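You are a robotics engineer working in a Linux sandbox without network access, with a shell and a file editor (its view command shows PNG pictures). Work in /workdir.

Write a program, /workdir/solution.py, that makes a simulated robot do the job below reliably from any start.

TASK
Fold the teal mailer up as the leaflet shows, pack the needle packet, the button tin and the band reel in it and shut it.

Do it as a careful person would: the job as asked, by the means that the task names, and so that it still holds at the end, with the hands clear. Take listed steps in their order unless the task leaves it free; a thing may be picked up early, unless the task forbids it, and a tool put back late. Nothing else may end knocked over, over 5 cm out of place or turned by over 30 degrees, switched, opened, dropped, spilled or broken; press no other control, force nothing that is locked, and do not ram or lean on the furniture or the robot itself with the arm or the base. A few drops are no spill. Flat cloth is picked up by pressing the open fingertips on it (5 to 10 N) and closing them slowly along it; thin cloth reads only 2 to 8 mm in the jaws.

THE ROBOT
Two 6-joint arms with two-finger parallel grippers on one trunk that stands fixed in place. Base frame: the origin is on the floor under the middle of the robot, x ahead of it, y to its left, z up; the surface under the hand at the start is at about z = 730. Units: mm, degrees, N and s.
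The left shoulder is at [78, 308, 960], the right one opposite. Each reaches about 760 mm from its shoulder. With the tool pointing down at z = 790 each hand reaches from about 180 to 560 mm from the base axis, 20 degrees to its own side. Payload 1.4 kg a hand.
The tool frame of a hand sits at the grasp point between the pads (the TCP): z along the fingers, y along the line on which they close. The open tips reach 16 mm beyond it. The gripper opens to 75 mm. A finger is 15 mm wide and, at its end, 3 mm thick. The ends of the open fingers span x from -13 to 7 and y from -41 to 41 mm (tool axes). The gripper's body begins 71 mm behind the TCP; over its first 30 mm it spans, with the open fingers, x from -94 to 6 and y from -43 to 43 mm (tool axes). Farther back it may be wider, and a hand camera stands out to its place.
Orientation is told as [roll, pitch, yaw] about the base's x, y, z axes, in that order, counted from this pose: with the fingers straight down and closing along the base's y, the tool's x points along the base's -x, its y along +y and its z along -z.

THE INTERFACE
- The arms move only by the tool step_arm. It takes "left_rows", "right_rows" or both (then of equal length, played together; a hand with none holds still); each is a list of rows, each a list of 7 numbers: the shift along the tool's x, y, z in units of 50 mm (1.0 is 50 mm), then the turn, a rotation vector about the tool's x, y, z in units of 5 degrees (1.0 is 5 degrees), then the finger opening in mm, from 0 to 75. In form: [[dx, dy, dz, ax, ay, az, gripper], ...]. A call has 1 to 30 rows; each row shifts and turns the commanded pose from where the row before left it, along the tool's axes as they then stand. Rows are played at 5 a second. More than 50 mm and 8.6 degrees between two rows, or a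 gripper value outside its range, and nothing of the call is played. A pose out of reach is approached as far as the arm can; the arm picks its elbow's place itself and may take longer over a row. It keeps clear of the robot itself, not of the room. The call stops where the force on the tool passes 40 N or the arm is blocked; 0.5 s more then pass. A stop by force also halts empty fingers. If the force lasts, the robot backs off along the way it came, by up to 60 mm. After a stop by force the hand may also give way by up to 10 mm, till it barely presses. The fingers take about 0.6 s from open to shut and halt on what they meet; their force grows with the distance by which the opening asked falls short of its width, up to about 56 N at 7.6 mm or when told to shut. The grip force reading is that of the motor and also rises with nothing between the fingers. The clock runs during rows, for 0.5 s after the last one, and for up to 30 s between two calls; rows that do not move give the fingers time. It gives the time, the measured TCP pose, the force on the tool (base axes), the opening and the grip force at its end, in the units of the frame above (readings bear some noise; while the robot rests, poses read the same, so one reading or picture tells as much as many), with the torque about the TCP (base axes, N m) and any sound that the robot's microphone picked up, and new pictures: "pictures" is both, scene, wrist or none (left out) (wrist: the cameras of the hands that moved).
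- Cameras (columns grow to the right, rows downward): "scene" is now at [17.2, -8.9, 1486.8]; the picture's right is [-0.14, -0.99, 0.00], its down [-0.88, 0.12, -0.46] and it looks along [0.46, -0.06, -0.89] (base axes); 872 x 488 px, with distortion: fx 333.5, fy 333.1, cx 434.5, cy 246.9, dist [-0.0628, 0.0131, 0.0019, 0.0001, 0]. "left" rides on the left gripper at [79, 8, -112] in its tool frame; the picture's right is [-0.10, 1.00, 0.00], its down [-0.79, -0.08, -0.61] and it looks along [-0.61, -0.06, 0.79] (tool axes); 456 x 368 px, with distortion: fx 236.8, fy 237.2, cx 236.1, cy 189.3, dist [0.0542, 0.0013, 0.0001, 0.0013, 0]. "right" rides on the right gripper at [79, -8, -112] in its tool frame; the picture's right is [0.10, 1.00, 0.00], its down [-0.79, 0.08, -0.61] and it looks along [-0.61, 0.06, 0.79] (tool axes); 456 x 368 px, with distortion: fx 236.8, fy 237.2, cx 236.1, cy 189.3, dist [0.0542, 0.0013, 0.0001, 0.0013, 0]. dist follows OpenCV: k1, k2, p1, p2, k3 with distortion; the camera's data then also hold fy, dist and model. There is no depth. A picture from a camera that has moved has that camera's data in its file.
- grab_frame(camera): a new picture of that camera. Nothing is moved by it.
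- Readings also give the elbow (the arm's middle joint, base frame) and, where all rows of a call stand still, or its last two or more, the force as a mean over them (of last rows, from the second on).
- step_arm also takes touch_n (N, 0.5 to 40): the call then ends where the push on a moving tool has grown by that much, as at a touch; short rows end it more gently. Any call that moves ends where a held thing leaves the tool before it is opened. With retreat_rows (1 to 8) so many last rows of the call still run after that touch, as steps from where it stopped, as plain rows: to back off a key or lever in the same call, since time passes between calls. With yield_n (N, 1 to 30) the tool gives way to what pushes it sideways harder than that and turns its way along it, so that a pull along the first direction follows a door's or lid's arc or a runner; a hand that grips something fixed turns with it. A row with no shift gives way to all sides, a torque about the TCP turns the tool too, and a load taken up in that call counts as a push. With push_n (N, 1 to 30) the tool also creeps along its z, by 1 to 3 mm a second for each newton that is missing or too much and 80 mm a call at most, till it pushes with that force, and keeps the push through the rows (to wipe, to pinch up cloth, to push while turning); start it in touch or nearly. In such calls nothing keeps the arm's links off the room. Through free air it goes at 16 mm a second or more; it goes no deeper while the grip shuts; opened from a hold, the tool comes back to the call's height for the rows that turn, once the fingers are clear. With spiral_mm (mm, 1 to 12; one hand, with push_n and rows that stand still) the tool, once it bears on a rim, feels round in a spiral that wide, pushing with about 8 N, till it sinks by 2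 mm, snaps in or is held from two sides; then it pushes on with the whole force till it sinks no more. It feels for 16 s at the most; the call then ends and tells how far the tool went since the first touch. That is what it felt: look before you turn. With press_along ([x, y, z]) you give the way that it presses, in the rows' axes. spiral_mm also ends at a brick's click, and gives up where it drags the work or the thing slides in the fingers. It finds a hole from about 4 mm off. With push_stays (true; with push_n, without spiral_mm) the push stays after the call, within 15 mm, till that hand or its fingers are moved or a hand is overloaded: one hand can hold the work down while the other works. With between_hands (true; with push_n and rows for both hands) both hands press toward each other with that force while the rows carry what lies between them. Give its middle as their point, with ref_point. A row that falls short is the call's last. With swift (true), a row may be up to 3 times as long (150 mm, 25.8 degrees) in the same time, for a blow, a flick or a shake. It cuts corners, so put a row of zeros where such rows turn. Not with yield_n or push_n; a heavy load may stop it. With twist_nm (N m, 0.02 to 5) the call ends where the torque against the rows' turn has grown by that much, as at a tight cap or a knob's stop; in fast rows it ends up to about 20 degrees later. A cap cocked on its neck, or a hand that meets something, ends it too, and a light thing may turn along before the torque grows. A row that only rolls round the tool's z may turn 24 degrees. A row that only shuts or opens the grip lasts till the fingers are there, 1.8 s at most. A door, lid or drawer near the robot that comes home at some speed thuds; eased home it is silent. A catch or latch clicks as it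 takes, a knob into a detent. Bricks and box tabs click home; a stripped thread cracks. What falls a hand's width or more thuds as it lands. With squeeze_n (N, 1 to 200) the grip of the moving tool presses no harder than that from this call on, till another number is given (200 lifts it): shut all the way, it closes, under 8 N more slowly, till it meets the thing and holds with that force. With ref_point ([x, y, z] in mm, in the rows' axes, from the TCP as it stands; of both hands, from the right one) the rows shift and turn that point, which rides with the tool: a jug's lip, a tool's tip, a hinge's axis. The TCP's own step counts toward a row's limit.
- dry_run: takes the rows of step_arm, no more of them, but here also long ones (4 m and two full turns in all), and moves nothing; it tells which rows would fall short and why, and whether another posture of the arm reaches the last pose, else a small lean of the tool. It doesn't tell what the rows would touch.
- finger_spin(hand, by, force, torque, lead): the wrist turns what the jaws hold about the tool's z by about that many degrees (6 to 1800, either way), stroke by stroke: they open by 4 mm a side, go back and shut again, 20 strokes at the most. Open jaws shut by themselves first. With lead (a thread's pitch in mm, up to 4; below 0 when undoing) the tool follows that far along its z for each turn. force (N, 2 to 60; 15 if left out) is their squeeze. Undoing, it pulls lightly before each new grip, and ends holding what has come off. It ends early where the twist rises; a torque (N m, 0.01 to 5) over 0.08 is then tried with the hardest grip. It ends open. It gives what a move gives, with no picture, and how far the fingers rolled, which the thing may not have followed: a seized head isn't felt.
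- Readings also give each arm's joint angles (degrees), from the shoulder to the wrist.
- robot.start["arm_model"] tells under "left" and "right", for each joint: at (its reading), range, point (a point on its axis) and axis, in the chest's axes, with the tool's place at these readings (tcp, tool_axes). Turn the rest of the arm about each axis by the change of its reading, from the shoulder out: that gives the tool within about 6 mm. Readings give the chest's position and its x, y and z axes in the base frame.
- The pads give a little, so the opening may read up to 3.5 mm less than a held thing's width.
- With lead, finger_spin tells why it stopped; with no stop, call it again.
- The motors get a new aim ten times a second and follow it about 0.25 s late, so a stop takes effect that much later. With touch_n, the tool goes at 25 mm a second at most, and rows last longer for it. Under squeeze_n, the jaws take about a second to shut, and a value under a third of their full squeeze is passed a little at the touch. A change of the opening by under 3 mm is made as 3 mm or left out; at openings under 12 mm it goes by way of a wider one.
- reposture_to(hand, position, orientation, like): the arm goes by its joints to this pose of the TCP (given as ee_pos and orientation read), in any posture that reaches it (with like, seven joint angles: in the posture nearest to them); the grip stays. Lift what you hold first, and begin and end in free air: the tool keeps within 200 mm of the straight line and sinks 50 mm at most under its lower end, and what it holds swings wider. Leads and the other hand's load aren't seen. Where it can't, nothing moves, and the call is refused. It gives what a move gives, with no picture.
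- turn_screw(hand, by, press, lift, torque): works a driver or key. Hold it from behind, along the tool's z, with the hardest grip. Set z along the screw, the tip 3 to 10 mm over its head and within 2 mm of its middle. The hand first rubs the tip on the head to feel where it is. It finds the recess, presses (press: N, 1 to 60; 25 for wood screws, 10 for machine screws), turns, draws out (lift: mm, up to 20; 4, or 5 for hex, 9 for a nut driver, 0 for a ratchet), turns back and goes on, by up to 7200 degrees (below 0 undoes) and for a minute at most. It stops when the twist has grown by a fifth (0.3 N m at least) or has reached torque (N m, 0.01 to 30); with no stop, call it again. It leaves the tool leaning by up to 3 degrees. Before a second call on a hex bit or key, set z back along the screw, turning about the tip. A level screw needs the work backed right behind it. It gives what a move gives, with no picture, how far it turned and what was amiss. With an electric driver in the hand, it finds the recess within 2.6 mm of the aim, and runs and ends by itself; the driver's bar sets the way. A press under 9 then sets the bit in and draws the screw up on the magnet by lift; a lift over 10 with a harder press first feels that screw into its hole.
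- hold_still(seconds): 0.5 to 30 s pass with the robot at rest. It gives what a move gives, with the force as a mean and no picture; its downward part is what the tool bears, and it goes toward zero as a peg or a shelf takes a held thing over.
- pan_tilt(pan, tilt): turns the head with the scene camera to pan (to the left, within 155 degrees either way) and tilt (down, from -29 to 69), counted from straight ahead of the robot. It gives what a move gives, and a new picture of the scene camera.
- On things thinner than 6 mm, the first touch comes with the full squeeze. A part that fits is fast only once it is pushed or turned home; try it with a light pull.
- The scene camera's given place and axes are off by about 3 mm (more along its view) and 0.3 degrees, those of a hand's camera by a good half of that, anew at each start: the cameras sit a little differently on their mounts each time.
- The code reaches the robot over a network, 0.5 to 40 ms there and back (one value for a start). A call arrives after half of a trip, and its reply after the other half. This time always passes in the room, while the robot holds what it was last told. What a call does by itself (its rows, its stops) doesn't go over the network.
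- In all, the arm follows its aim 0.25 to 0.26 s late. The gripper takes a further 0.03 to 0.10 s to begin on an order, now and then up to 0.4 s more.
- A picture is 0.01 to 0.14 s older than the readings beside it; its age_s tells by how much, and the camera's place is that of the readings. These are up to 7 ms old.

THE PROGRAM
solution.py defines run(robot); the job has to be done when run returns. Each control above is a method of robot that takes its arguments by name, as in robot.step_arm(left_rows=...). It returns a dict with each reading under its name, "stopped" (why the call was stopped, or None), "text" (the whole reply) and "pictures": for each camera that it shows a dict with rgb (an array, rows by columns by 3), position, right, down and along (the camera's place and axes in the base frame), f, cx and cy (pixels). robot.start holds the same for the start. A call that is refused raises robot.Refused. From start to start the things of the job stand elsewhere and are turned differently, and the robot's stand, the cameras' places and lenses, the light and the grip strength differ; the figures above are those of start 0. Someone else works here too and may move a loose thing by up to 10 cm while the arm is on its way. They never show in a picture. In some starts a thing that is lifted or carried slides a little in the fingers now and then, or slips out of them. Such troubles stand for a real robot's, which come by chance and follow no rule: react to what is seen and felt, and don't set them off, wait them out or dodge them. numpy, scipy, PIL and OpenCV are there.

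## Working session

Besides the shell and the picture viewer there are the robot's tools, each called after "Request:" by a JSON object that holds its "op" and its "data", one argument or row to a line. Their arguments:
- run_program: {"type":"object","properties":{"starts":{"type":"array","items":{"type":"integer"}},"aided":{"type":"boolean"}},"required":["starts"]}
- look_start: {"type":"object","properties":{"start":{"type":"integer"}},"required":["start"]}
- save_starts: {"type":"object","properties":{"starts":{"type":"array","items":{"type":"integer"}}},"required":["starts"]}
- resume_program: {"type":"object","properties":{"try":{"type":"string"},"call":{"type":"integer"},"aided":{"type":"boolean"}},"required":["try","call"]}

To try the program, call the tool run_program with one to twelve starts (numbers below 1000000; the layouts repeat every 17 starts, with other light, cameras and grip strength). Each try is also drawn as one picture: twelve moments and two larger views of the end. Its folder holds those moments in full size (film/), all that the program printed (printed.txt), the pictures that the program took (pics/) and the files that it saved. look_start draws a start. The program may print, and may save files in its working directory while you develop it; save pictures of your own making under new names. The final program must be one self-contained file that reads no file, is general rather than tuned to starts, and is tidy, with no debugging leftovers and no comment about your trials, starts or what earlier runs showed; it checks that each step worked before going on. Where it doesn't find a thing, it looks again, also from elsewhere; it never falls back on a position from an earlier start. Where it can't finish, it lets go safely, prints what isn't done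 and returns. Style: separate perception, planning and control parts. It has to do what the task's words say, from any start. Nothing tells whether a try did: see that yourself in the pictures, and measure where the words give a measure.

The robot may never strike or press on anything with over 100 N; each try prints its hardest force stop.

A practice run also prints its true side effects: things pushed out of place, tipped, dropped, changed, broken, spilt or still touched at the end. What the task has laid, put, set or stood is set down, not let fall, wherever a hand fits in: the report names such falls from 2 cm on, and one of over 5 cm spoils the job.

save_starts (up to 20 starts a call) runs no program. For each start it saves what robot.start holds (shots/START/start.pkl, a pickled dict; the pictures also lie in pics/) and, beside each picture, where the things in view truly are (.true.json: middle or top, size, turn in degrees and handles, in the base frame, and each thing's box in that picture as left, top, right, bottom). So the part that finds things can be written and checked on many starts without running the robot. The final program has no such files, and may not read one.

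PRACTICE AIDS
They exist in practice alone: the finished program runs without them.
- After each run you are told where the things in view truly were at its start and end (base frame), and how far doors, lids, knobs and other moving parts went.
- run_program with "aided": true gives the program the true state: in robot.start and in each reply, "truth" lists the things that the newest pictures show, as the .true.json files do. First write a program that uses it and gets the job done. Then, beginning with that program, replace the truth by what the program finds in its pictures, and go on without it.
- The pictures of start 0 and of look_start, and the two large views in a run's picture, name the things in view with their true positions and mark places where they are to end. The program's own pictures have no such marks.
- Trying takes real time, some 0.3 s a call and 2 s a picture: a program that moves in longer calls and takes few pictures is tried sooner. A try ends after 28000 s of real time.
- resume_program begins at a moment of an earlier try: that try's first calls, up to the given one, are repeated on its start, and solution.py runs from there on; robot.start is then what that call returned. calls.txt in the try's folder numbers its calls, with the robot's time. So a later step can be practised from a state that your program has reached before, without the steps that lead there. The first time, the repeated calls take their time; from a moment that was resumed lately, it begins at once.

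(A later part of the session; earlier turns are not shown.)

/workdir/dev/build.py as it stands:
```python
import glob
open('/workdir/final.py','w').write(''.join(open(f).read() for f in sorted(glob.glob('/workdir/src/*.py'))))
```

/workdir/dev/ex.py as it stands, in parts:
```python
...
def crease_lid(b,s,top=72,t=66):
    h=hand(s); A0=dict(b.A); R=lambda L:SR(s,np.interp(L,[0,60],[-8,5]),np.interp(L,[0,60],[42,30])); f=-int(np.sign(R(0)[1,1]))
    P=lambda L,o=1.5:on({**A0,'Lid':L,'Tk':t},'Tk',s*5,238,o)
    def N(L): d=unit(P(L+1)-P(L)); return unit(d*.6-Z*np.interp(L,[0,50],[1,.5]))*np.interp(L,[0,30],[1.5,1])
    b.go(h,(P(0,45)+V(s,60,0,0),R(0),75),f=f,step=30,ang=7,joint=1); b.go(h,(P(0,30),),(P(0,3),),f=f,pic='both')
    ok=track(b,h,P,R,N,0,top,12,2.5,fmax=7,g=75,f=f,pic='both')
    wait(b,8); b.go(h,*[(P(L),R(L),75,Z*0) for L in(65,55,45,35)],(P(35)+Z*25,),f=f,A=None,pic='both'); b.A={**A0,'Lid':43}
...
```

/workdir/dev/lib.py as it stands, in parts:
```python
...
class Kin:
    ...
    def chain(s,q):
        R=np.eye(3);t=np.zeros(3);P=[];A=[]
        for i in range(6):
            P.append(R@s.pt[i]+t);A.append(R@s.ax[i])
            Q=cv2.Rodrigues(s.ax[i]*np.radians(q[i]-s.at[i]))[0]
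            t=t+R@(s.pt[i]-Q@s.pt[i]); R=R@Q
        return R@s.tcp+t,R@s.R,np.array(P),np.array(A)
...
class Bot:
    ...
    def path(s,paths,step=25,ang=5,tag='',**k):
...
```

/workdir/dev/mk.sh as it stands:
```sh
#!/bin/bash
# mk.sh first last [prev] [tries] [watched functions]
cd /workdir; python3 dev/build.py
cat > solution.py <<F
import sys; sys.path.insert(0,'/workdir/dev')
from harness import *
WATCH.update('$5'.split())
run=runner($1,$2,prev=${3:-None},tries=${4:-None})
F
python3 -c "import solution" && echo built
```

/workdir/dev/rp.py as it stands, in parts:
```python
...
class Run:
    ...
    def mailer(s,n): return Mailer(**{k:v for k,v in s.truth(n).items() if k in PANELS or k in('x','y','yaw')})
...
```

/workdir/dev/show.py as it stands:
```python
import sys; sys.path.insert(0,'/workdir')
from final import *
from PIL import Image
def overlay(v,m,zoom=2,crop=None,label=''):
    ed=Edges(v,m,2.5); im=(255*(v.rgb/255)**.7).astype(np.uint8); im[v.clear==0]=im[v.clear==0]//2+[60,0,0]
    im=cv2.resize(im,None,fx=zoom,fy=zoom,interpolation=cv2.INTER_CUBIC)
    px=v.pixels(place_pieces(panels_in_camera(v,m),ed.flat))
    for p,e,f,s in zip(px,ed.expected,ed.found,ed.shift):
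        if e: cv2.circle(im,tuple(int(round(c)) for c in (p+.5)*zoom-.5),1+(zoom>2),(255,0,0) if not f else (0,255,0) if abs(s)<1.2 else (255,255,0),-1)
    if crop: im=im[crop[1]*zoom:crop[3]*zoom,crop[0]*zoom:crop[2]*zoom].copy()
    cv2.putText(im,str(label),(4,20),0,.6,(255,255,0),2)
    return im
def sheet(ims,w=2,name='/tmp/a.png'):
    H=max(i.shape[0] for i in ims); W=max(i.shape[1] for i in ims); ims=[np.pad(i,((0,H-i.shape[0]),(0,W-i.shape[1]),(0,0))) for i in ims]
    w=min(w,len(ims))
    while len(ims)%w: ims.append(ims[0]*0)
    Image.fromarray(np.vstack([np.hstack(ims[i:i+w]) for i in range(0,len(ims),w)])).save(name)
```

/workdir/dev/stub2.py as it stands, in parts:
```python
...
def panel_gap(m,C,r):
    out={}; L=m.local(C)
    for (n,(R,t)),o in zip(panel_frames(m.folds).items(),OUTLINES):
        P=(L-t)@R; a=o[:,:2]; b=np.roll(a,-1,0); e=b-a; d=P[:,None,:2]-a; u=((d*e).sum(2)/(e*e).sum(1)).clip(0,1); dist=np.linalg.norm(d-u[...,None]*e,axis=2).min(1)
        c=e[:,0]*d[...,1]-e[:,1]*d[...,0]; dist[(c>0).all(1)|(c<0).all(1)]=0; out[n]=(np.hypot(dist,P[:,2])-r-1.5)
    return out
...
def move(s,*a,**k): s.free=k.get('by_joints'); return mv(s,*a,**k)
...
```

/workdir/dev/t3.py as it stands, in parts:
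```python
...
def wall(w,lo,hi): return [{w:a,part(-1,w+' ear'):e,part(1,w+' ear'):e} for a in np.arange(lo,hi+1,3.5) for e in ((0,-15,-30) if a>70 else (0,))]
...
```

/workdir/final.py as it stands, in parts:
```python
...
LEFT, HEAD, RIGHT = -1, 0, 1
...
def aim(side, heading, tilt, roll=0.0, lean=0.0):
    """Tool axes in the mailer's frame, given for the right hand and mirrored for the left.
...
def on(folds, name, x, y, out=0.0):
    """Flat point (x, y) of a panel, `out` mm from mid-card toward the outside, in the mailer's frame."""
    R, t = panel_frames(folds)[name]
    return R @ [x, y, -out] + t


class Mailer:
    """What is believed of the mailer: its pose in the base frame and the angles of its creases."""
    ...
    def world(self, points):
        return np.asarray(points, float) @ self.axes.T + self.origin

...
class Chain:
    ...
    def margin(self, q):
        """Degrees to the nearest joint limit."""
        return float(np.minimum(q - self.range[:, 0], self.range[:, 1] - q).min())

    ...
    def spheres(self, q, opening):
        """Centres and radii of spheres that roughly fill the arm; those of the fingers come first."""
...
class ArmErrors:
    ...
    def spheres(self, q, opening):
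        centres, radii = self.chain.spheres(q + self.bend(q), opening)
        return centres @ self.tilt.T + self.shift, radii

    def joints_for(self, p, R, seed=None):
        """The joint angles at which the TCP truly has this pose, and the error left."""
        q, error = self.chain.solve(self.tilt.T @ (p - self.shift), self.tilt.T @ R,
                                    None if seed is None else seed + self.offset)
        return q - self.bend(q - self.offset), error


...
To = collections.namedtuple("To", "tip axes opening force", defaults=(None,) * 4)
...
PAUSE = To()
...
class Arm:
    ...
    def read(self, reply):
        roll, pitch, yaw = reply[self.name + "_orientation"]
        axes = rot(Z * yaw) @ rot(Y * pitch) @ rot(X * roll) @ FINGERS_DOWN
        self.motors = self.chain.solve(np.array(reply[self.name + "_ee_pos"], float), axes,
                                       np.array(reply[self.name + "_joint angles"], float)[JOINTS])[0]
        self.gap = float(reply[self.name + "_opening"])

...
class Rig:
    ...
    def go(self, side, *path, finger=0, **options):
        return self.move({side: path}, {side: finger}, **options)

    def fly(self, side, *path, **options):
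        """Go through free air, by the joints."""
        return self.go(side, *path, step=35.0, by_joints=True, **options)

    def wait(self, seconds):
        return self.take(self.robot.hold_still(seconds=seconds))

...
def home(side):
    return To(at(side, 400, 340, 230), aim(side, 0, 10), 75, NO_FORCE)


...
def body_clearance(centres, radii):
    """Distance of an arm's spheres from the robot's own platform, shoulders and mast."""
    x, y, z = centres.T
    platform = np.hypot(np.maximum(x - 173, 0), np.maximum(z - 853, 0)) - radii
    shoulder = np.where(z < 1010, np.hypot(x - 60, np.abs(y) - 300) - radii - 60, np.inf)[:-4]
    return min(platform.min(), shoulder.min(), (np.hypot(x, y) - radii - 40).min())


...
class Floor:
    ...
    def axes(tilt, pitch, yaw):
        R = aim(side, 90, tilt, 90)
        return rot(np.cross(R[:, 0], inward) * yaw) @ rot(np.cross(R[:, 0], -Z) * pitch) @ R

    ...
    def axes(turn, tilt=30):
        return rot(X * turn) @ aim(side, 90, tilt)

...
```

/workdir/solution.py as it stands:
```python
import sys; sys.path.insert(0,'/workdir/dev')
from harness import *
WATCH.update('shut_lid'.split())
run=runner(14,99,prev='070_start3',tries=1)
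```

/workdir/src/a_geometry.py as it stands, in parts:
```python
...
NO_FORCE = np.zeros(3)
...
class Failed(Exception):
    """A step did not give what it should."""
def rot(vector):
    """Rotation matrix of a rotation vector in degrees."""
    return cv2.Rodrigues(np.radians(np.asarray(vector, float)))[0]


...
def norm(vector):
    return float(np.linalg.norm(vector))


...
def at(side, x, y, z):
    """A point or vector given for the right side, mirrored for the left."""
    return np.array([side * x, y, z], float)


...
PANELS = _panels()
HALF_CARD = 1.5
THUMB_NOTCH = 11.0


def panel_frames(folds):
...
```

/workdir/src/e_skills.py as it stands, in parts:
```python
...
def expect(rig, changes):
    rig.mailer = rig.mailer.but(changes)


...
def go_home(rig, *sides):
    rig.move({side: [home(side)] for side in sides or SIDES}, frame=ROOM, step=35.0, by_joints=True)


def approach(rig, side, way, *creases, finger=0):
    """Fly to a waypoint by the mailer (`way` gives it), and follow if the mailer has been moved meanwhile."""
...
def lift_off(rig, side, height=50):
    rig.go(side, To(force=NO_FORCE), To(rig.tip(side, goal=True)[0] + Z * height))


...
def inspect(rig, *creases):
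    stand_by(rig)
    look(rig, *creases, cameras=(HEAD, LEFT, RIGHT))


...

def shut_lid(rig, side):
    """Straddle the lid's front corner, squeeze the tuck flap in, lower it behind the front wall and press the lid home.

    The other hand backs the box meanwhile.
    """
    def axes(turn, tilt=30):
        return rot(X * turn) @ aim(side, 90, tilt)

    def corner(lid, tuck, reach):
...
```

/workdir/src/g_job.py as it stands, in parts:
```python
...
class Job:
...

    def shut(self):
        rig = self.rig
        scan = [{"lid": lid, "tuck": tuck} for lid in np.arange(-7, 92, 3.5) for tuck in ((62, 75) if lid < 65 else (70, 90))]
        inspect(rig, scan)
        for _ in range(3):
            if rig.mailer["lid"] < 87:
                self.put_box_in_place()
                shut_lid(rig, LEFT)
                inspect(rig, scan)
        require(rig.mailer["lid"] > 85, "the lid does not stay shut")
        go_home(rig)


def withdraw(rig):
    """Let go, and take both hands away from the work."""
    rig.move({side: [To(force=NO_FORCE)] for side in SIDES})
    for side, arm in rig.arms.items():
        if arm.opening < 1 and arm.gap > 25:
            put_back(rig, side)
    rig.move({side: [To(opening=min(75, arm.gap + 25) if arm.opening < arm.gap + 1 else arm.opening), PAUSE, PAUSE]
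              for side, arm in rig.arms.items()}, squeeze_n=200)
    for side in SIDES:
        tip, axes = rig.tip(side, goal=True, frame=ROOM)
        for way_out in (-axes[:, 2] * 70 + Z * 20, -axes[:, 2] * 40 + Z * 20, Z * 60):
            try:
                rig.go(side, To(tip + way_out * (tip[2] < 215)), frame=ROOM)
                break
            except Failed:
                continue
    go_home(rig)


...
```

```bash
cd /workdir && cat src/b_perception.py
```

```text
# --------------------------------------------------------------------------- perception

FINGER_HULL = [(9, -2, 18), (9, 5, 18), (-7, -2, 18), (-7, 5, 18), (9, -2, -68), (12, 26, -62), (9, 22, -85),
               (-85, -2, -62), (-85, 26, -62)]
PALM_HULL = [(x, y, z) for x, z in ((10, -65), (-98, -65), (25, -100)) for y in (-48, 48)]


class View:
    """An undistorted picture with its camera, and a map of how teal each pixel is."""

    def __init__(self, picture, position, axes):
        self.K = np.array([[picture["f"], 0, picture["cx"]], [0, picture.get("fy", picture["f"]), picture["cy"]],
                           [0, 0, 1.0]])
        self.position, self.axes = position, axes
        rgb = np.asarray(picture["rgb"], np.float32)
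        self.size = rgb.shape[1], rgb.shape[0]
        maps = cv2.initUndistortRectifyMap(self.K, np.array(picture.get("dist", [0] * 5), float), None, self.K,
                                           self.size, cv2.CV_32FC1)
        self.rgb = cv2.remap(rgb, *maps, cv2.INTER_CUBIC).clip(0, 255)
        self.clear = cv2.erode(cv2.remap(np.ones(rgb.shape[:2], np.uint8), *maps, cv2.INTER_NEAREST),
                               np.ones((5, 5), np.uint8), borderValue=0)
        smooth = cv2.GaussianBlur(self.rgb, (0, 0), 0.5)
        cyan = (smooth[..., 1] + smooth[..., 2]) / 2
        chroma = cyan - smooth[..., 0]
        purity = ((chroma / (cyan + smooth[..., 0] + 10) - 0.06) / 0.3).clip(0, 1)
        nearby = cv2.dilate(chroma * (purity > 0.7), np.ones((5, 5), np.uint8))
        self.teal = np.maximum(purity ** 2, np.where(nearby > 15, chroma / np.maximum(nearby, 15), 0).clip(0, 1))

    def in_camera(self, points):
        return (np.asarray(points, float) - self.position) @ self.axes

    def pixels(self, in_camera):
        image = in_camera @ self.K.T
        return image[..., :2] / np.maximum(image[..., 2:], 1e-3)

    def project(self, points):
        return self.pixels(self.in_camera(points))

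    def on_plane(self, pixel, height):
        ray = self.axes @ np.linalg.solve(self.K, [*pixel, 1.0])
        return self.position + ray * (height - self.position[2]) / ray[2]

    def hide(self, centres, radii):
        """Mark what lies behind these spheres as unseen."""
        centres = self.in_camera(centres)
        for centre, pixel, radius in zip(centres, self.pixels(centres), radii):
            if centre[2] > radius + 10 and np.abs(pixel).max() < 3000:
                size = self.K[0, 0] * radius * norm(centre) / centre[2] ** 2
                cv2.circle(self.clear, tuple(int(round(c)) for c in pixel), int(size + 1), 0, -1)

    def hide_gripper(self, p, R, opening):
        """Mark what lies behind the fingers and the palm of a gripper with this TCP pose as unseen."""
        fingers = [[(x, f * (opening / 2 + y), z) for x, y, z in FINGER_HULL] for f in (-1, 1)]
        for hull in (*fingers, PALM_HULL):
            corners = self.in_camera(np.array(hull) @ R.T + p)
            if corners[:, 2].min() > 5:
                cv2.fillConvexPoly(self.clear, cv2.convexHull(self.pixels(corners).clip(-3000, 3000).astype(np.int32)), 0)

    def from_above(self, image, height, grid):
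        """The image laid out on a level plane; rows run along the base's x, columns along its y."""
        pixels = self.project(np.dstack([*grid, np.full_like(grid[0], height)])).astype(np.float32)
        return cv2.remap(image.astype(np.float32), pixels[..., 0], pixels[..., 1], cv2.INTER_LINEAR)


def told_pose(picture):
    """The camera's place and axes as the robot tells them."""
    u, _, vt = np.linalg.svd(np.array([picture["right"], picture["down"], picture["along"]], float).T)
    return np.array(picture["position"], float), u @ vt


def _outline_pieces(length=6.0):
    """Short pieces of all panel outlines: panel number, both ends, and whether the card is cut there."""
    creases = {name: [PANELS[name][1:3]] * (PANELS[name][0] is not None)
               + [child[1:3] for child in PANELS.values() if child[0] == name] for name in PANELS}
    pieces = []
    for number, (name, (_, _, _, outline)) in enumerate(PANELS.items()):
        outline = np.array(outline, float)
        for a, b in zip(outline, np.roll(outline, -1, 0)):
            ends = np.linspace(a, b, max(1, round(norm(b - a) / length)) + 1)
            cut = not any(abs((a - p) @ d) + abs((b - p) @ d) < 0.1 for p, d in creases[name])
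            pieces += [(number, *p, 0, *q, 0, cut) for p, q in zip(ends, ends[1:])
                       if not (name == "front" and cut and abs(p[0] + q[0]) / 2 < THUMB_NOTCH)]
    pieces = np.array(pieces, float)
    return pieces[:, 0].astype(int), pieces[:, 1:4], pieces[:, 4:7], pieces[:, 7] > 0


PIECE_PANEL, PIECE_START, PIECE_END, PIECE_CUT = _outline_pieces()
PANEL_NAMES = list(PANELS)
OUTLINES = [np.c_[np.array(panel[3], float), np.zeros(len(panel[3]))] for panel in PANELS.values()]


def panels_in_camera(view, mailer):
    """Axes and origins of all panels in the camera's frame."""
    frames = list(panel_frames(mailer.folds).values())
    return (view.axes.T @ mailer.axes @ np.array([R for R, _ in frames]),
            view.in_camera(mailer.world([t for _, t in frames])))


def place_pieces(frames, flat):
    return np.einsum("nij,nj->ni", frames[0][PIECE_PANEL], flat) + frames[1][PIECE_PANEL]


def unhidden(frames, points):
    """Which of the pieces' points (camera frame) no other panel covers."""
    seen = points[:, 2] > 30
    for number, (R, t, outline) in enumerate(zip(*frames, OUTLINES)):
        share = (t @ R[:, 2]) / (points @ R[:, 2] + 1e-9)
        hit = (points * share[:, None] - t) @ R[:, :2]
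        edges = np.roll(outline, -1, 0) - outline
        sides = hit @ np.array([-edges[:, 1], edges[:, 0]]) - (outline[:, 1] * edges[:, 0] - outline[:, 0] * edges[:, 1])
        inside = (sides > 0).all(1) | (sides < 0).all(1)
        seen &= ~(inside & (share > 0) & ((1 - share) * points[:, 2] > 2.5) & (PIECE_PANEL != number))
    return seen


def clip_near(polygon, near=25.0):
    kept = []
    for a, b in zip(polygon, np.roll(polygon, -1, 0)):
        if a[2] > near:
            kept.append(a)
        if (a[2] > near) != (b[2] > near):
            kept.append(a + (b - a) * (near - a[2]) / (b[2] - a[2]))
    return np.array(kept)


def draw_mailer(view, mailer, zoom=3):
    """The teal map the mailer would give, each piece's lift to its near face, and which pieces show."""
    frames = panels_in_camera(view, mailer)
    facing = -HALF_CARD * np.sign(np.einsum("ni,ni->n", frames[0][:, :, 2], frames[1]))
    canvas = np.zeros((view.size[1] * zoom, view.size[0] * zoom), np.uint8)

    def fill(polygon, value):
        corners = ((view.pixels(polygon) + 0.5) * zoom - 0.5).clip(-20000, 20000)
        cv2.fillConvexPoly(canvas, (corners * 16).round().astype(np.int32), value, shift=4)

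    for R, t, outline, lift in zip(*frames, OUTLINES, facing):
        for face in (lift, 0.0):
            polygon = clip_near((outline + Z * face) @ R.T + t)
            if len(polygon) > 2:
                fill(polygon, 255)
    lift = facing[PIECE_PANEL, None] * Z
    middle = (PIECE_START + PIECE_END) / 2
    seen = unhidden(frames, place_pieces(frames, middle + lift))
    quads = np.stack([place_pieces(frames, flat) for flat in
                      (PIECE_START + lift, PIECE_END + lift, PIECE_END - lift, PIECE_START - lift)], 1)
    outward = np.cross(PIECE_END - PIECE_START, Z)
    outward *= np.sign(np.einsum("ni,ni->n", outward, middle - np.array([o.mean(0) for o in OUTLINES])[PIECE_PANEL]))[:, None]
    toward = np.einsum("ni,ni->n", place_pieces(frames, middle + outward) - quads.mean(1), quads.mean(1)) < 0
    for quad in quads[seen & PIECE_CUT & toward]:
        fill(quad, 0)
    return cv2.resize(canvas, view.size, interpolation=cv2.INTER_AREA).astype(np.float32) / 255, lift, seen


class Edges:
    """The mailer's visible edges, each sought in the picture along its normal within `reach` pixels."""

    def __init__(self, view, mailer, reach):
        self.view = view
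        self.drawn, lift, seen = draw_mailer(view, mailer)
        self.flat = (PIECE_START + PIECE_END) / 2 + lift
        frames = panels_in_camera(view, mailer)
        pixel = view.pixels(place_pieces(frames, self.flat))
        along = view.pixels(place_pieces(frames, PIECE_END + lift)) - pixel
        length = np.linalg.norm(along, axis=1, keepdims=True) + 1e-9
        self.normal = along[:, ::-1] * [1, -1] / length
        step = max(0.5, reach / 10)
        half, shifts = 6, int(round(reach / step))

        def profiles(image, count, blur=0.0):
            image = cv2.GaussianBlur(image, (0, 0), blur) if blur else image
            spots = pixel[:, None] + np.arange(-count, count + 1)[:, None] * step * self.normal[:, None]
            spots = spots.clip(-9999, 9999).astype(np.float32)
            return cv2.remap(image, spots[..., 0], spots[..., 1], cv2.INTER_LINEAR)

        expected = profiles(self.drawn, half, np.hypot(0.7, step * 0.7))
        expected -= expected.mean(1, keepdims=True)
        power = (expected ** 2).sum(1)
        windows = np.lib.stride_tricks.sliding_window_view
        found = windows(profiles(view.teal, half + shifts, step * 0.7), 2 * half + 1, 1)
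        found = found - found.mean(2, keepdims=True)
        product = np.einsum("nsk,nk->ns", found, expected)
        match = product / np.sqrt((power[:, None] + 1e-6) * ((found ** 2).sum(2) + 0.08 * power[:, None] + 0.01))
        clear = windows(profiles(view.clear.astype(np.float32), half + shifts), 2 * half + 1, 1)[..., 2:-2].min(2) > 0.5
        best = (np.where(clear, match, -1) - 0.08 * np.linspace(-1, 1, 2 * shifts + 1) ** 2).argmax(1)
        inner = best.clip(1, 2 * shifts - 1)
        before, peak, after = (match[np.arange(len(best)), inner + k] for k in (-1, 0, 1))
        self.shift = (inner - shifts + (0.5 * (after - before) / np.maximum(2 * peak - before - after, 1e-3))
                      .clip(-1, 1)) * step
        self.target, self.length = pixel + self.shift[:, None] * self.normal, 2 * length[:, 0]
        self.expected = seen & (power > 0.06) & clear[:, shifts] & (length[:, 0] > 0.4)
        self.found = self.expected & (peak > 0.7) & (best == inner)
        self.weight = np.sqrt((power * length[:, 0]).clip(0, 1))[self.found]

    def share(self):
        """The pixels of edge that each piece stands for; pieces that fall on one another share theirs."""
        target, length, share = self.target[self.expected], self.length[self.expected], np.zeros(len(self.length))
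        width = np.maximum(length, 2.0)[:, None]
        crowd = np.exp(-0.5 * ((target[:, None] - target) ** 2).sum(2) / width ** 2) @ length / (2.5 * width[:, 0])
        share[self.expected] = length / np.maximum(crowd, 1)
        return share

    def misses(self, mailer):
        """How many pixels each edge that was found lies from where this mailer would have it."""
        pixel = self.view.pixels(place_pieces(panels_in_camera(self.view, mailer), self.flat))
        return ((pixel - self.target) * self.normal).sum(1)[self.found]


def agreement(views, mailer, names=PANEL_NAMES):
    """How many edge pieces of these panels should show, and the share of them that is in its place."""
    chosen = np.isin(PIECE_PANEL, [PANEL_NAMES.index(name) for name in names])
    expected = in_place = 0
    for edges in (Edges(view, mailer, 2.5) for view in views):
        expected += (chosen & edges.expected).sum()
        in_place += (chosen & edges.found & (np.abs(edges.shift) < 1.3)).sum()
    return int(expected), in_place / max(1, expected)


def fit_mailer(views, mailer, spread, reaches=(8, 4, 2.5, 2.5)):
    """Refine the values named in `spread` (name: prior deviation); gives the mailer and the information."""
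    names, sigma = list(spread), np.array(list(spread.values()), float)
    prior = np.array([mailer[name] for name in names])
    values, information = prior.copy(), np.diag(sigma ** -2)

    def with_values(v):
        return mailer.but(dict(zip(names, v)))

    for reach in reaches:
        edges = [Edges(view, with_values(values), reach) for view in views]
        sureness = np.concatenate([e.weight for e in edges])
        if len(sureness) < 8:
            break
        nudged = [with_values(values + d) for d in np.vstack([np.zeros(len(names)), 0.1 * np.eye(len(names))])]
        misses, *others = [np.concatenate([e.misses(m) for e in edges]) for m in nudged]
        slope = (np.array(others) - misses).T / 0.1
        step = np.zeros(len(names))
        for scale in reach * np.array([1.0, 0.5, 0.3, 0.2, 0.2]):
            weight = (sureness / (1 + ((misses + slope @ step) / scale) ** 2) / max(0.5, reach / 5)) ** 2
            information = slope.T @ (slope * weight[:, None]) + np.diag(sigma ** -2)
            step = -np.linalg.solve(information, slope.T @ (weight * misses) + (values - prior) / sigma ** 2)
        values = values + step
    return with_values(values), information


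def table_grid(cell):
    return np.meshgrid(np.arange(60.0, 900, cell), np.arange(-640.0, 640, cell), indexing="ij")


def search_mailer(view, mailer, turns, distance, cell=5.0):
    """The pose, within a distance and these turns of the given one, whose outline fits the teal best."""
    grid = table_grid(cell)
    seen = view.from_above((2 * view.teal - 1) * view.clear, TABLE, grid)
    reach = int(distance / cell)
    seen = cv2.copyMakeBorder(seen, reach, reach, reach, reach, cv2.BORDER_CONSTANT, value=0)
    best = (-np.inf, mailer)
    for turn in turns:
        turned = mailer.but(yaw=mailer.yaw + turn)
        drawn = view.from_above(draw_mailer(view, turned, 1)[0], TABLE, grid)
        _, score, _, (column, row) = cv2.minMaxLoc(cv2.matchTemplate(seen, drawn, cv2.TM_CCORR))
        if score > best[0]:
            best = (score, turned.but(x=mailer["x"] + (row - reach) * cell, y=mailer["y"] + (column - reach) * cell))
    return best[1]


def likeness(views, mailer):
    """How well a mailer explains the views: edges found, less edges missed and teal out of place."""
    total = 0.0
    for view in views:
        edges = Edges(view, mailer, 3.0)
        near = edges.found * (1 - 0.1 * edges.shift ** 2)
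        total += (2 * near - edges.expected) @ edges.share() - 0.5 * (view.clear * (edges.drawn - view.teal) ** 2).sum()
    return total


def locate_mailer(views, mailer, creases, scans):
    """The mailer's pose and these creases' angles.

    Each scan is a list of changes to the angles; the likeliest change of each is where the fit begins.
    """
    pose = {"x": 8, "y": 8, "yaw": 4}
    spread = {**pose, **dict.fromkeys([*creases, *(name for scan in scans for name in scan[0])], 4)}

    def fitted(guess):
        guess = fit_mailer(views, guess, pose, (6, 3))[0]
        for scan in scans:
            guess = max((guess.but(change) for change in scan), key=lambda m: likeness(views, m))
        return fit_mailer(views, guess, spread, (4, 2.5, 2.5))[0]

    best = fitted(mailer)
    if agreement(views, best)[1] < 0.6:
        moved = fitted(search_mailer(views[0], mailer, range(-32, 33, 4), 130))
        best = max(best, moved, key=lambda m: likeness(views, m))
    return best


def angles(name, low, high):
    """A scan of one crease."""
    return [{name: angle} for angle in np.arange(low, high + 1, 3.5)]


def wall_angles(wall):
    """A scan of the front or back wall; folding it right over bends both its ears outward."""
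    return [{wall: angle, part(LEFT, wall + " ear"): ear, part(RIGHT, wall + " ear"): ear}
            for angle in np.arange(0, 106, 3.5) for ear in ((0, -15, -30) if angle > 70 else (0,))]


def flap_folds(side, outer, top, inner):
    return {part(side, "outer"): outer, part(side, "top"): top, part(side, "inner"): inner}


LATCHED = (90, 81, 98)


def flap_angles(side):
    """A scan of a side flap: flat, raised, rolled and sprung back, or latched."""
    states = [(outer, 0, 0) for outer in range(0, 66, 4)]
    states += itertools.product((42, 50, 58, 66, 78, 90), (15, 35, 55, 75), (10, 40, 62, 80))
    return [flap_folds(side, *state) for state in states + [LATCHED]]
```

```bash
cd /workdir && cat > /tmp/r2.py <<'E'
import sys; sys.path.insert(0,'/workdir/dev'); sys.path.insert(0,'/workdir')
from rp import *
from stub2 import panel_gap
r=Run('070_start3'); rig=r.rig; base=rig.mailer.folds
res=[]
for hd in (15,30,45,60,75):
 for tilt in (35,45,55):
  for roll in (-90,-60,60,90,120,150,180):
    worst={}
    def note(k,v): worst[k]=min(worst.get(k,999),round(v))
    for bx in (368,412):
      for side in (LEFT,):
        for L,t in((45,58),(52,90),(55,118),(66,110)):
            m=Mailer(x=bx,yaw=-90.,**{**base,'lid':L,'tuck':t})
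            R=m.axes@aim(side,hd,tilt,roll); p=m.world(on(m.folds,'tuck',0,221.5+36,5))-R@[0,0,16]
            a=rig.arms[side]; q,e=a.errors.joints_for(p,R,None)
            note('joint',a.chain.margin(q) if e<1 else -99)
            C,rr=a.errors.spheres(q,0); note('body',body_clearance(C,rr))
            g=panel_gap(m,C[4:],rr[4:]); note('panel',min(v.min() for v in g.values()))
            note('wall',panel_gap(m,C[:4],rr[:4])['front'].min())
    if worst['joint']>8 and worst['body']>5 and worst['panel']>0: print(hd,tilt,roll,worst)
E
python3 /tmp/r2.py
```

```text
15 35 -90 {'joint': 53, 'body': 36, 'panel': 16, 'wall': 4}
15 35 -60 {'joint': 56, 'body': 57, 'panel': 9, 'wall': 4}
15 35 60 {'joint': 25, 'body': 17, 'panel': 3, 'wall': 4}
15 45 -90 {'joint': 46, 'body': 26, 'panel': 18, 'wall': 3}
15 45 -60 {'joint': 48, 'body': 40, 'panel': 13, 'wall': 3}
15 55 -90 {'joint': 41, 'body': 6, 'panel': 16, 'wall': 2}
15 55 -60 {'joint': 41, 'body': 28, 'panel': 17, 'wall': 2}
30 35 -90 {'joint': 44, 'body': 25, 'panel': 15, 'wall': 4}
30 35 -60 {'joint': 48, 'body': 60, 'panel': 12, 'wall': 4}
30 35 90 {'joint': 12, 'body': 44, 'panel': 1, 'wall': 4}
30 45 -90 {'joint': 36, 'body': 16, 'panel': 19, 'wall': 3}
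30 45 -60 {'joint': 38, 'body': 46, 'panel': 15, 'wall': 3}
30 45 90 {'joint': 13, 'body': 23, 'panel': 5, 'wall': 3}
30 55 -90 {'joint': 29, 'body': 6, 'panel': 16, 'wall': 2}
30 55 -60 {'joint': 31, 'body': 29, 'panel': 18, 'wall': 2}
45 35 -90 {'joint': 33, 'body': 21, 'panel': 13, 'wall': 4}
45 35 -60 {'joint': 42, 'body': 52, 'panel': 10, 'wall': 4}
45 45 -90 {'joint': 28, 'body': 14, 'panel': 17, 'wall': 3}
45 45 -60 {'joint': 32, 'body': 39, 'panel': 14, 'wall': 3}
45 55 -90 {'joint': 21, 'body': 6, 'panel': 16, 'wall': 2}
45 55 -60 {'joint': 24, 'body': 26, 'panel': 18, 'wall': 2}
60 35 -90 {'joint': 17, 'body': 25, 'panel': 10, 'wall': 4}
60 35 -60 {'joint': 39, 'body': 49, 'panel': 6, 'wall': 4}
60 45 -90 {'joint': 18, 'body': 19, 'panel': 12, 'wall': 3}
60 45 -60 {'joint': 29, 'body': 38, 'panel': 9, 'wall': 3}
60 55 -90 {'joint': 17, 'body': 12, 'panel': 15, 'wall': 2}
60 55 -60 {'joint': 21, 'body': 27, 'panel': 12, 'wall': 2}
75 35 -60 {'joint': 30, 'body': 50, 'panel': 2, 'wall': 4}
75 45 -60 {'joint': 30, 'body': 43, 'panel': 3, 'wall': 3}
75 55 -60 {'joint': 22, 'body': 35, 'panel': 4, 'wall': 3}
```

```bash
cd /workdir && python3 - <<'E'
s=open('src/e_skills.py').read()
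i=s.index('def shut_lid(rig, side):')
s=s[:i]+'''def crease_lid(rig, side, until):
    """Set the fingers astride the lid's front corner and press the lid down, tuck flap outside, till its crease gives."""
    def way(lid, lift=0.0):
        folds = {**rig.mailer.folds, "lid": lid}
        near, far = on(folds, "tuck", 0, TUCK_CREASE + 19, 1.5), on(folds, "lid", 0, TUCK_CREASE - 13, 1.5)
        _, y, z = far - near
        axes = rot(X * np.degrees(np.arctan2(z, y))) @ aim(side, 90, np.interp(lid, [0, 40], [72, 55]))
        push = [0, -np.interp(lid, [0, 25, 80], [0.5, 1.4, 2]), -np.interp(lid, [0, 30, 50, 80], [5, 3.5, 1.5, 0.3])]
        return To((near + far) / 2 - axes[:, 0] * (7 + lift), axes, norm(far - near) - 2, rot(X * lid) @ push * (not lift))

    start = rig.mailer["lid"]
    approach(rig, side, lambda: way(start, 45))
    rig.go(side, way(start, 10), way(start, 1), way(start), step=15.0)
    for lid in np.linspace(start, until, 2 + int((until - start) / 18))[1:]:
        rig.go(side, way(lid - 6), way(lid), trim=0.4)
    rig.wait(8)
    rig.go(side, way(until - 15, 1), way(until - 30, 5), way(until - 35, 45))
    expect(rig, {"lid": 0.6 * until})


def tuck_in(rig, side):
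    """While the other hand backs the box, push the tuck flap over the front wall and down behind it."""
    def way(lid, tuck, force, drag=0.0, out=5):
        folds = {**rig.mailer.folds, "lid": lid, "tuck": tuck}
        return To(on(folds, "tuck", 0, TUCK_CREASE + 36, out), aim(side, 25, 40, -65), 0,
                  rot(X * (lid + tuck)) @ [0, -force, drag])

    lid, tuck = rig.mailer["lid"], rig.mailer["tuck"]
    rig.fly(-side, To(at(-side, 150, 30, 90), aim(-side, 90, 50, 70), 0), To(at(-side, 125, 72, 55), aim(-side, 101, 48, 100)))
    approach(rig, side, lambda: way(lid, tuck, 0, out=40))
    rig.go(-side, To(at(-side, 5, 72, 48)), To(at(-side, 5, 60, 52)))
    rig.go(side, way(lid, tuck, 0, out=12), way(lid, tuck, 0.5))
    for lid, tuck, force, drag in ((49, 84, 1.6, -0.3), (51, 100, 2.8, -0.3), (53, 116, 4, 0.3), (55, 118, 4, 0.8),
                                   (61, 116, 4, 1), (68, 111, 3.6, 1.2)):
        rig.move({side: [way(lid, tuck, force, drag), PAUSE], -side: [To(force=-Y * 0.8 * force)]}, trim=0.6)
    rig.move({side: [way(66, 100, 0), way(62, 95, 0, out=30), way(55, 80, 0, out=50)], -side: [To(force=NO_FORCE)]})
    rig.go(-side, To(at(-side, 5, 75, 50)), To(at(-side, 135, 80, 55)))
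    rig.fly(-side, To(at(-side, 180, 40, 100), aim(-side, 90, 50, 70)))
    expect(rig, {"lid": 66, "tuck": 105})


def press_lid(rig, side):
    """Press the lid home with two fingertips."""
    def way(lid, force, out=4):
        return To(on({**rig.mailer.folds, "lid": lid}, "lid", 0, TUCK_CREASE - 22, out), aim(side, 25, 15, 25), 50, -Z * force)

    start = rig.mailer["lid"]
    approach(rig, side, lambda: way(start, 0, 45))
    rig.go(side, way(start, 0, 10), *[way(lid, np.interp(lid, [65, 90], [1, 5])) for lid in np.linspace(start, 90, 6)],
           To(force=-Z * 11), PAUSE)
    rig.wait(8)
    lift_off(rig, side, 60)
    expect(rig, {"lid": 90, "tuck": 90})
'''
open('src/e_skills.py','w').write(s)
s=open('src/a_geometry.py').read()
s=s.replace("THUMB_NOTCH = 11.0\n","THUMB_NOTCH = 11.0\nTUCK_CREASE = PANELS[\"tuck\"][1][1]\n")
open('src/a_geometry.py','w').write(s)
s=open('src/b_perception.py').read()
s+='''

def lid_angles():
    """A scan of the lid: with the tuck flap free, or with its end on the inside of the front wall."""
    free = itertools.product(np.arange(-7, 66, 3.5), (60, 70, 80))
    inside = [(lid, 180 - lid - np.degrees(np.arcsin((105 - 104.5 * np.sin(np.radians(lid))) / 55.5)))
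              for lid in np.arange(62.5, 92, 3.5)]
    return [{"lid": lid, "tuck": tuck} for lid, tuck in (*free, *inside)]
'''
open('src/b_perception.py','w').write(s)
s=open('src/g_job.py').read()
i=s.index('    def shut(self):'); j=s.index('def withdraw')
s=s[:i]+'''    def shut(self):
        """Crease the lid, lead its tuck flap into the box and press it home."""
        rig = self.rig
        for _ in range(8):
            inspect(rig, lid_angles())
            if rig.mailer["lid"] > 86.5:
                return go_home(rig)
            if rig.mailer["tuck"] > 88 or rig.mailer["lid"] > 70:
                press_lid(rig, LEFT)
            elif rig.mailer["lid"] > 35:
                tuck_in(rig, LEFT)
            else:
                crease_lid(rig, LEFT, 76)
        raise Failed("the lid does not stay shut")


'''+s[j:]
open('src/g_job.py','w').write(s)
E
dev/mk.sh 14 99 "'070_start3'" 1 "crease_lid tuck_in press_lid" && ALL=1 python3 dev/stub2.py 14 14 3 8 10
```

```text
built
3 404 848; 8 421 875; 10 426 887; 
shut:2108 crease_lid:1739 l:lid=-6@3/4s3 l:tuck=-11@2/3s3
shut:2108 crease_lid:1741 l:tuck=-12@6/9s3
tuck_in:1754 approach:1267 l:lid=4@11/17s8 l:tuck=3@10/15s3
shut:2106 tuck_in:1759 l:tuck=-8@1/2s3
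shut:2106 tuck_in:1760 l:tuck=-3@2/8s3
shut:2104 press_lid:1773 l:lid=-8@7/13s3 l:tuck=-2@7/13s3
press_lid:1776 lift_off:1281 l:lid=-8@0/11s3 l:tuck=-2@7/11s3
```

```bash
cd /workdir && python3 - <<'E'
s=open('src/e_skills.py').read()
s=s.replace("""    approach(rig, side, lambda: way(lid, tuck, 0, out=40))
""","""    rig.fly(side, To(at(side, 120, -100, 160), aim(side, 45, 35, -35), 0))
    approach(rig, side, lambda: way(lid, tuck, 0, out=40))
""")
open('src/e_skills.py','w').write(s)
E
dev/mk.sh 14 99 "'070_start3'" 1 "crease_lid tuck_in press_lid" && python3 dev/stub2.py 14 14 3 8 10
```

```text
built
3 405 849; 8 422 876; 10 427 887; 
```

Request:
{"op": "resume_program", "data": {
  "try": "070_start3",
  "call": 556,
  "aided": true
}}

```text
start 3: the program ran to its end; ended at 1310 s after 152 calls; force stops 0; side effects: none; picture: runs/072_start3/film.png
truly, at the start (base frame, mm): teal mailer middle [383.0, 81.0, 731.0], turned -59.0 degrees; needle packet middle [554.0, -309.0, 738.0], turned -90.0 degrees; teal mailer inside top [387.0, 83.0, 733.0], turned -59.0 degrees; button tin middle [416.0, 369.0, 738.0], turned 20.0 degrees; band reel middle [426.0, -190.0, 738.0], turned 31.0 degrees; teal mailer right front ear middle [369.0, -60.0, 731.0], turned to -0.0 degrees (shut 90.0, open 0.0); teal mailer left outer wall middle [320.0, 188.0, 731.0], turned to -0.0 degrees (shut 90.0, open 0.0); teal mailer left front ear middle [253.0, 136.0, 731.0], turned to -0.0 degrees (shut 90.0, open 0.0); teal mailer front wall middle [310.0, 37.0, 731.0], turned to 0.0 degrees (shut 90.0, open 0.0); teal mailer left wall top middle [302.0, 218.0, 731.0], turned to 0.0 degrees (shut 90.0, open 0.0); teal mailer right outer wall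 middle [447.0, -27.0, 731.0], turned to -0.0 degrees (shut 90.0, open 0.0); teal mailer right wall top middle [465.0, -57.0, 731.0], turned to 0.0 degrees (shut 90.0, open 0.0); teal mailer left inner wall middle [284.0, 248.0, 731.0], turned to 0.0 degrees (shut 90.0, open 0.0); teal mailer right inner wall middle [482.0, -86.0, 731.0], turned to 0.0 degrees (shut 90.0, open 0.0); teal mailer left back ear middle [398.0, 222.0, 731.0], turned to 0.0 degrees (shut 90.0, open 0.0); teal mailer back wall middle [457.0, 125.0, 731.0], turned to -0.0 degrees (shut 90.0, open 0.0)
truly, at the end (base frame, mm): teal mailer middle [389.0, 66.0, 731.0], turned -122.0 degrees; needle packet middle [389.0, 63.0, 741.0], turned -32.0 degrees; teal mailer inside top [392.0, 64.0, 733.0], turned -122.0 degrees; button tin middle [433.0, 95.0, 741.0], turned -118.0 degrees; band reel middle [380.0, 12.0, 741.0], turned 73.0 degrees; frame riser middle [315.0, 566.0, 737.0], turned 90.0 degrees; wing nut middle [385.0, 566.0, 739.0], turned 16.0 degrees; frame riser middle [315.0, 624.0, 737.0], turned 90.0 degrees; wing nut middle [385.0, 624.0, 739.0], turned 4.0 degrees; teal mailer tuck flap middle [356.0, 86.0, 865.0], turned to 71.8 degrees (shut 90.0, open 0.0); teal mailer left outer wall middle [439.0, 145.0, 763.0], turned to 89.6 degrees (shut 90.0, open 0.0); teal mailer left inner wall middle [435.0, 139.0, 764.0], turned to 96.9 degrees (shut 90.0, open 0.0); frame riser middle [315.0, 682.0, 737.0], turned 90.0 degrees; wing nut middle [385.0, 682.0, 739.0], turned -8.0 degrees; teal mailer front wall middle [343.0, 95.0, 763.0], turned to 89.7 degrees (shut 90.0, open 0.0); heddle block middle [475.0, 665.0, 751.0], turned -84.0 degrees
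truly, parts that move: teal mailer right front ear turns from 90 (shut) to 0 (open) degrees: -0 at the start, -0 to 89.5 on the way, 89.5 at the end; teal mailer left outer wall turns from 90 (shut) to 0 (open) degrees: -0 at the start, -0 to 89.6 on the way, 89.6 at the end; teal mailer left front ear turns from 90 (shut) to 0 (open) degrees: -0 at the start, -0 to 89.5 on the way, 89.5 at the end; teal mailer front wall turns from 90 (shut) to 0 (open) degrees: 0 at the start, 0 to 89.7 on the way, 89.7 at the end; teal mailer left wall top turns from 90 (shut) to 0 (open) degrees: 0 at the start, 0 to 82.4 on the way, 82.4 at the end; teal mailer right outer wall turns from 90 (shut) to 0 (open) degrees: -0 at the start, -0 to 89.6 on the way, 89.6 at the end; teal mailer right wall top turns from 90 (shut) to 0 (open) degrees: 0 at the start, 0 to 89.9 on the way, 89.8 at the end; teal mailer left inner wall turns from 90 (shut) to 0 (open) degrees: 0 at the start, 0 to 96.9 on the way, 96.9 at the end
the lid does not stay shut; giving up
```

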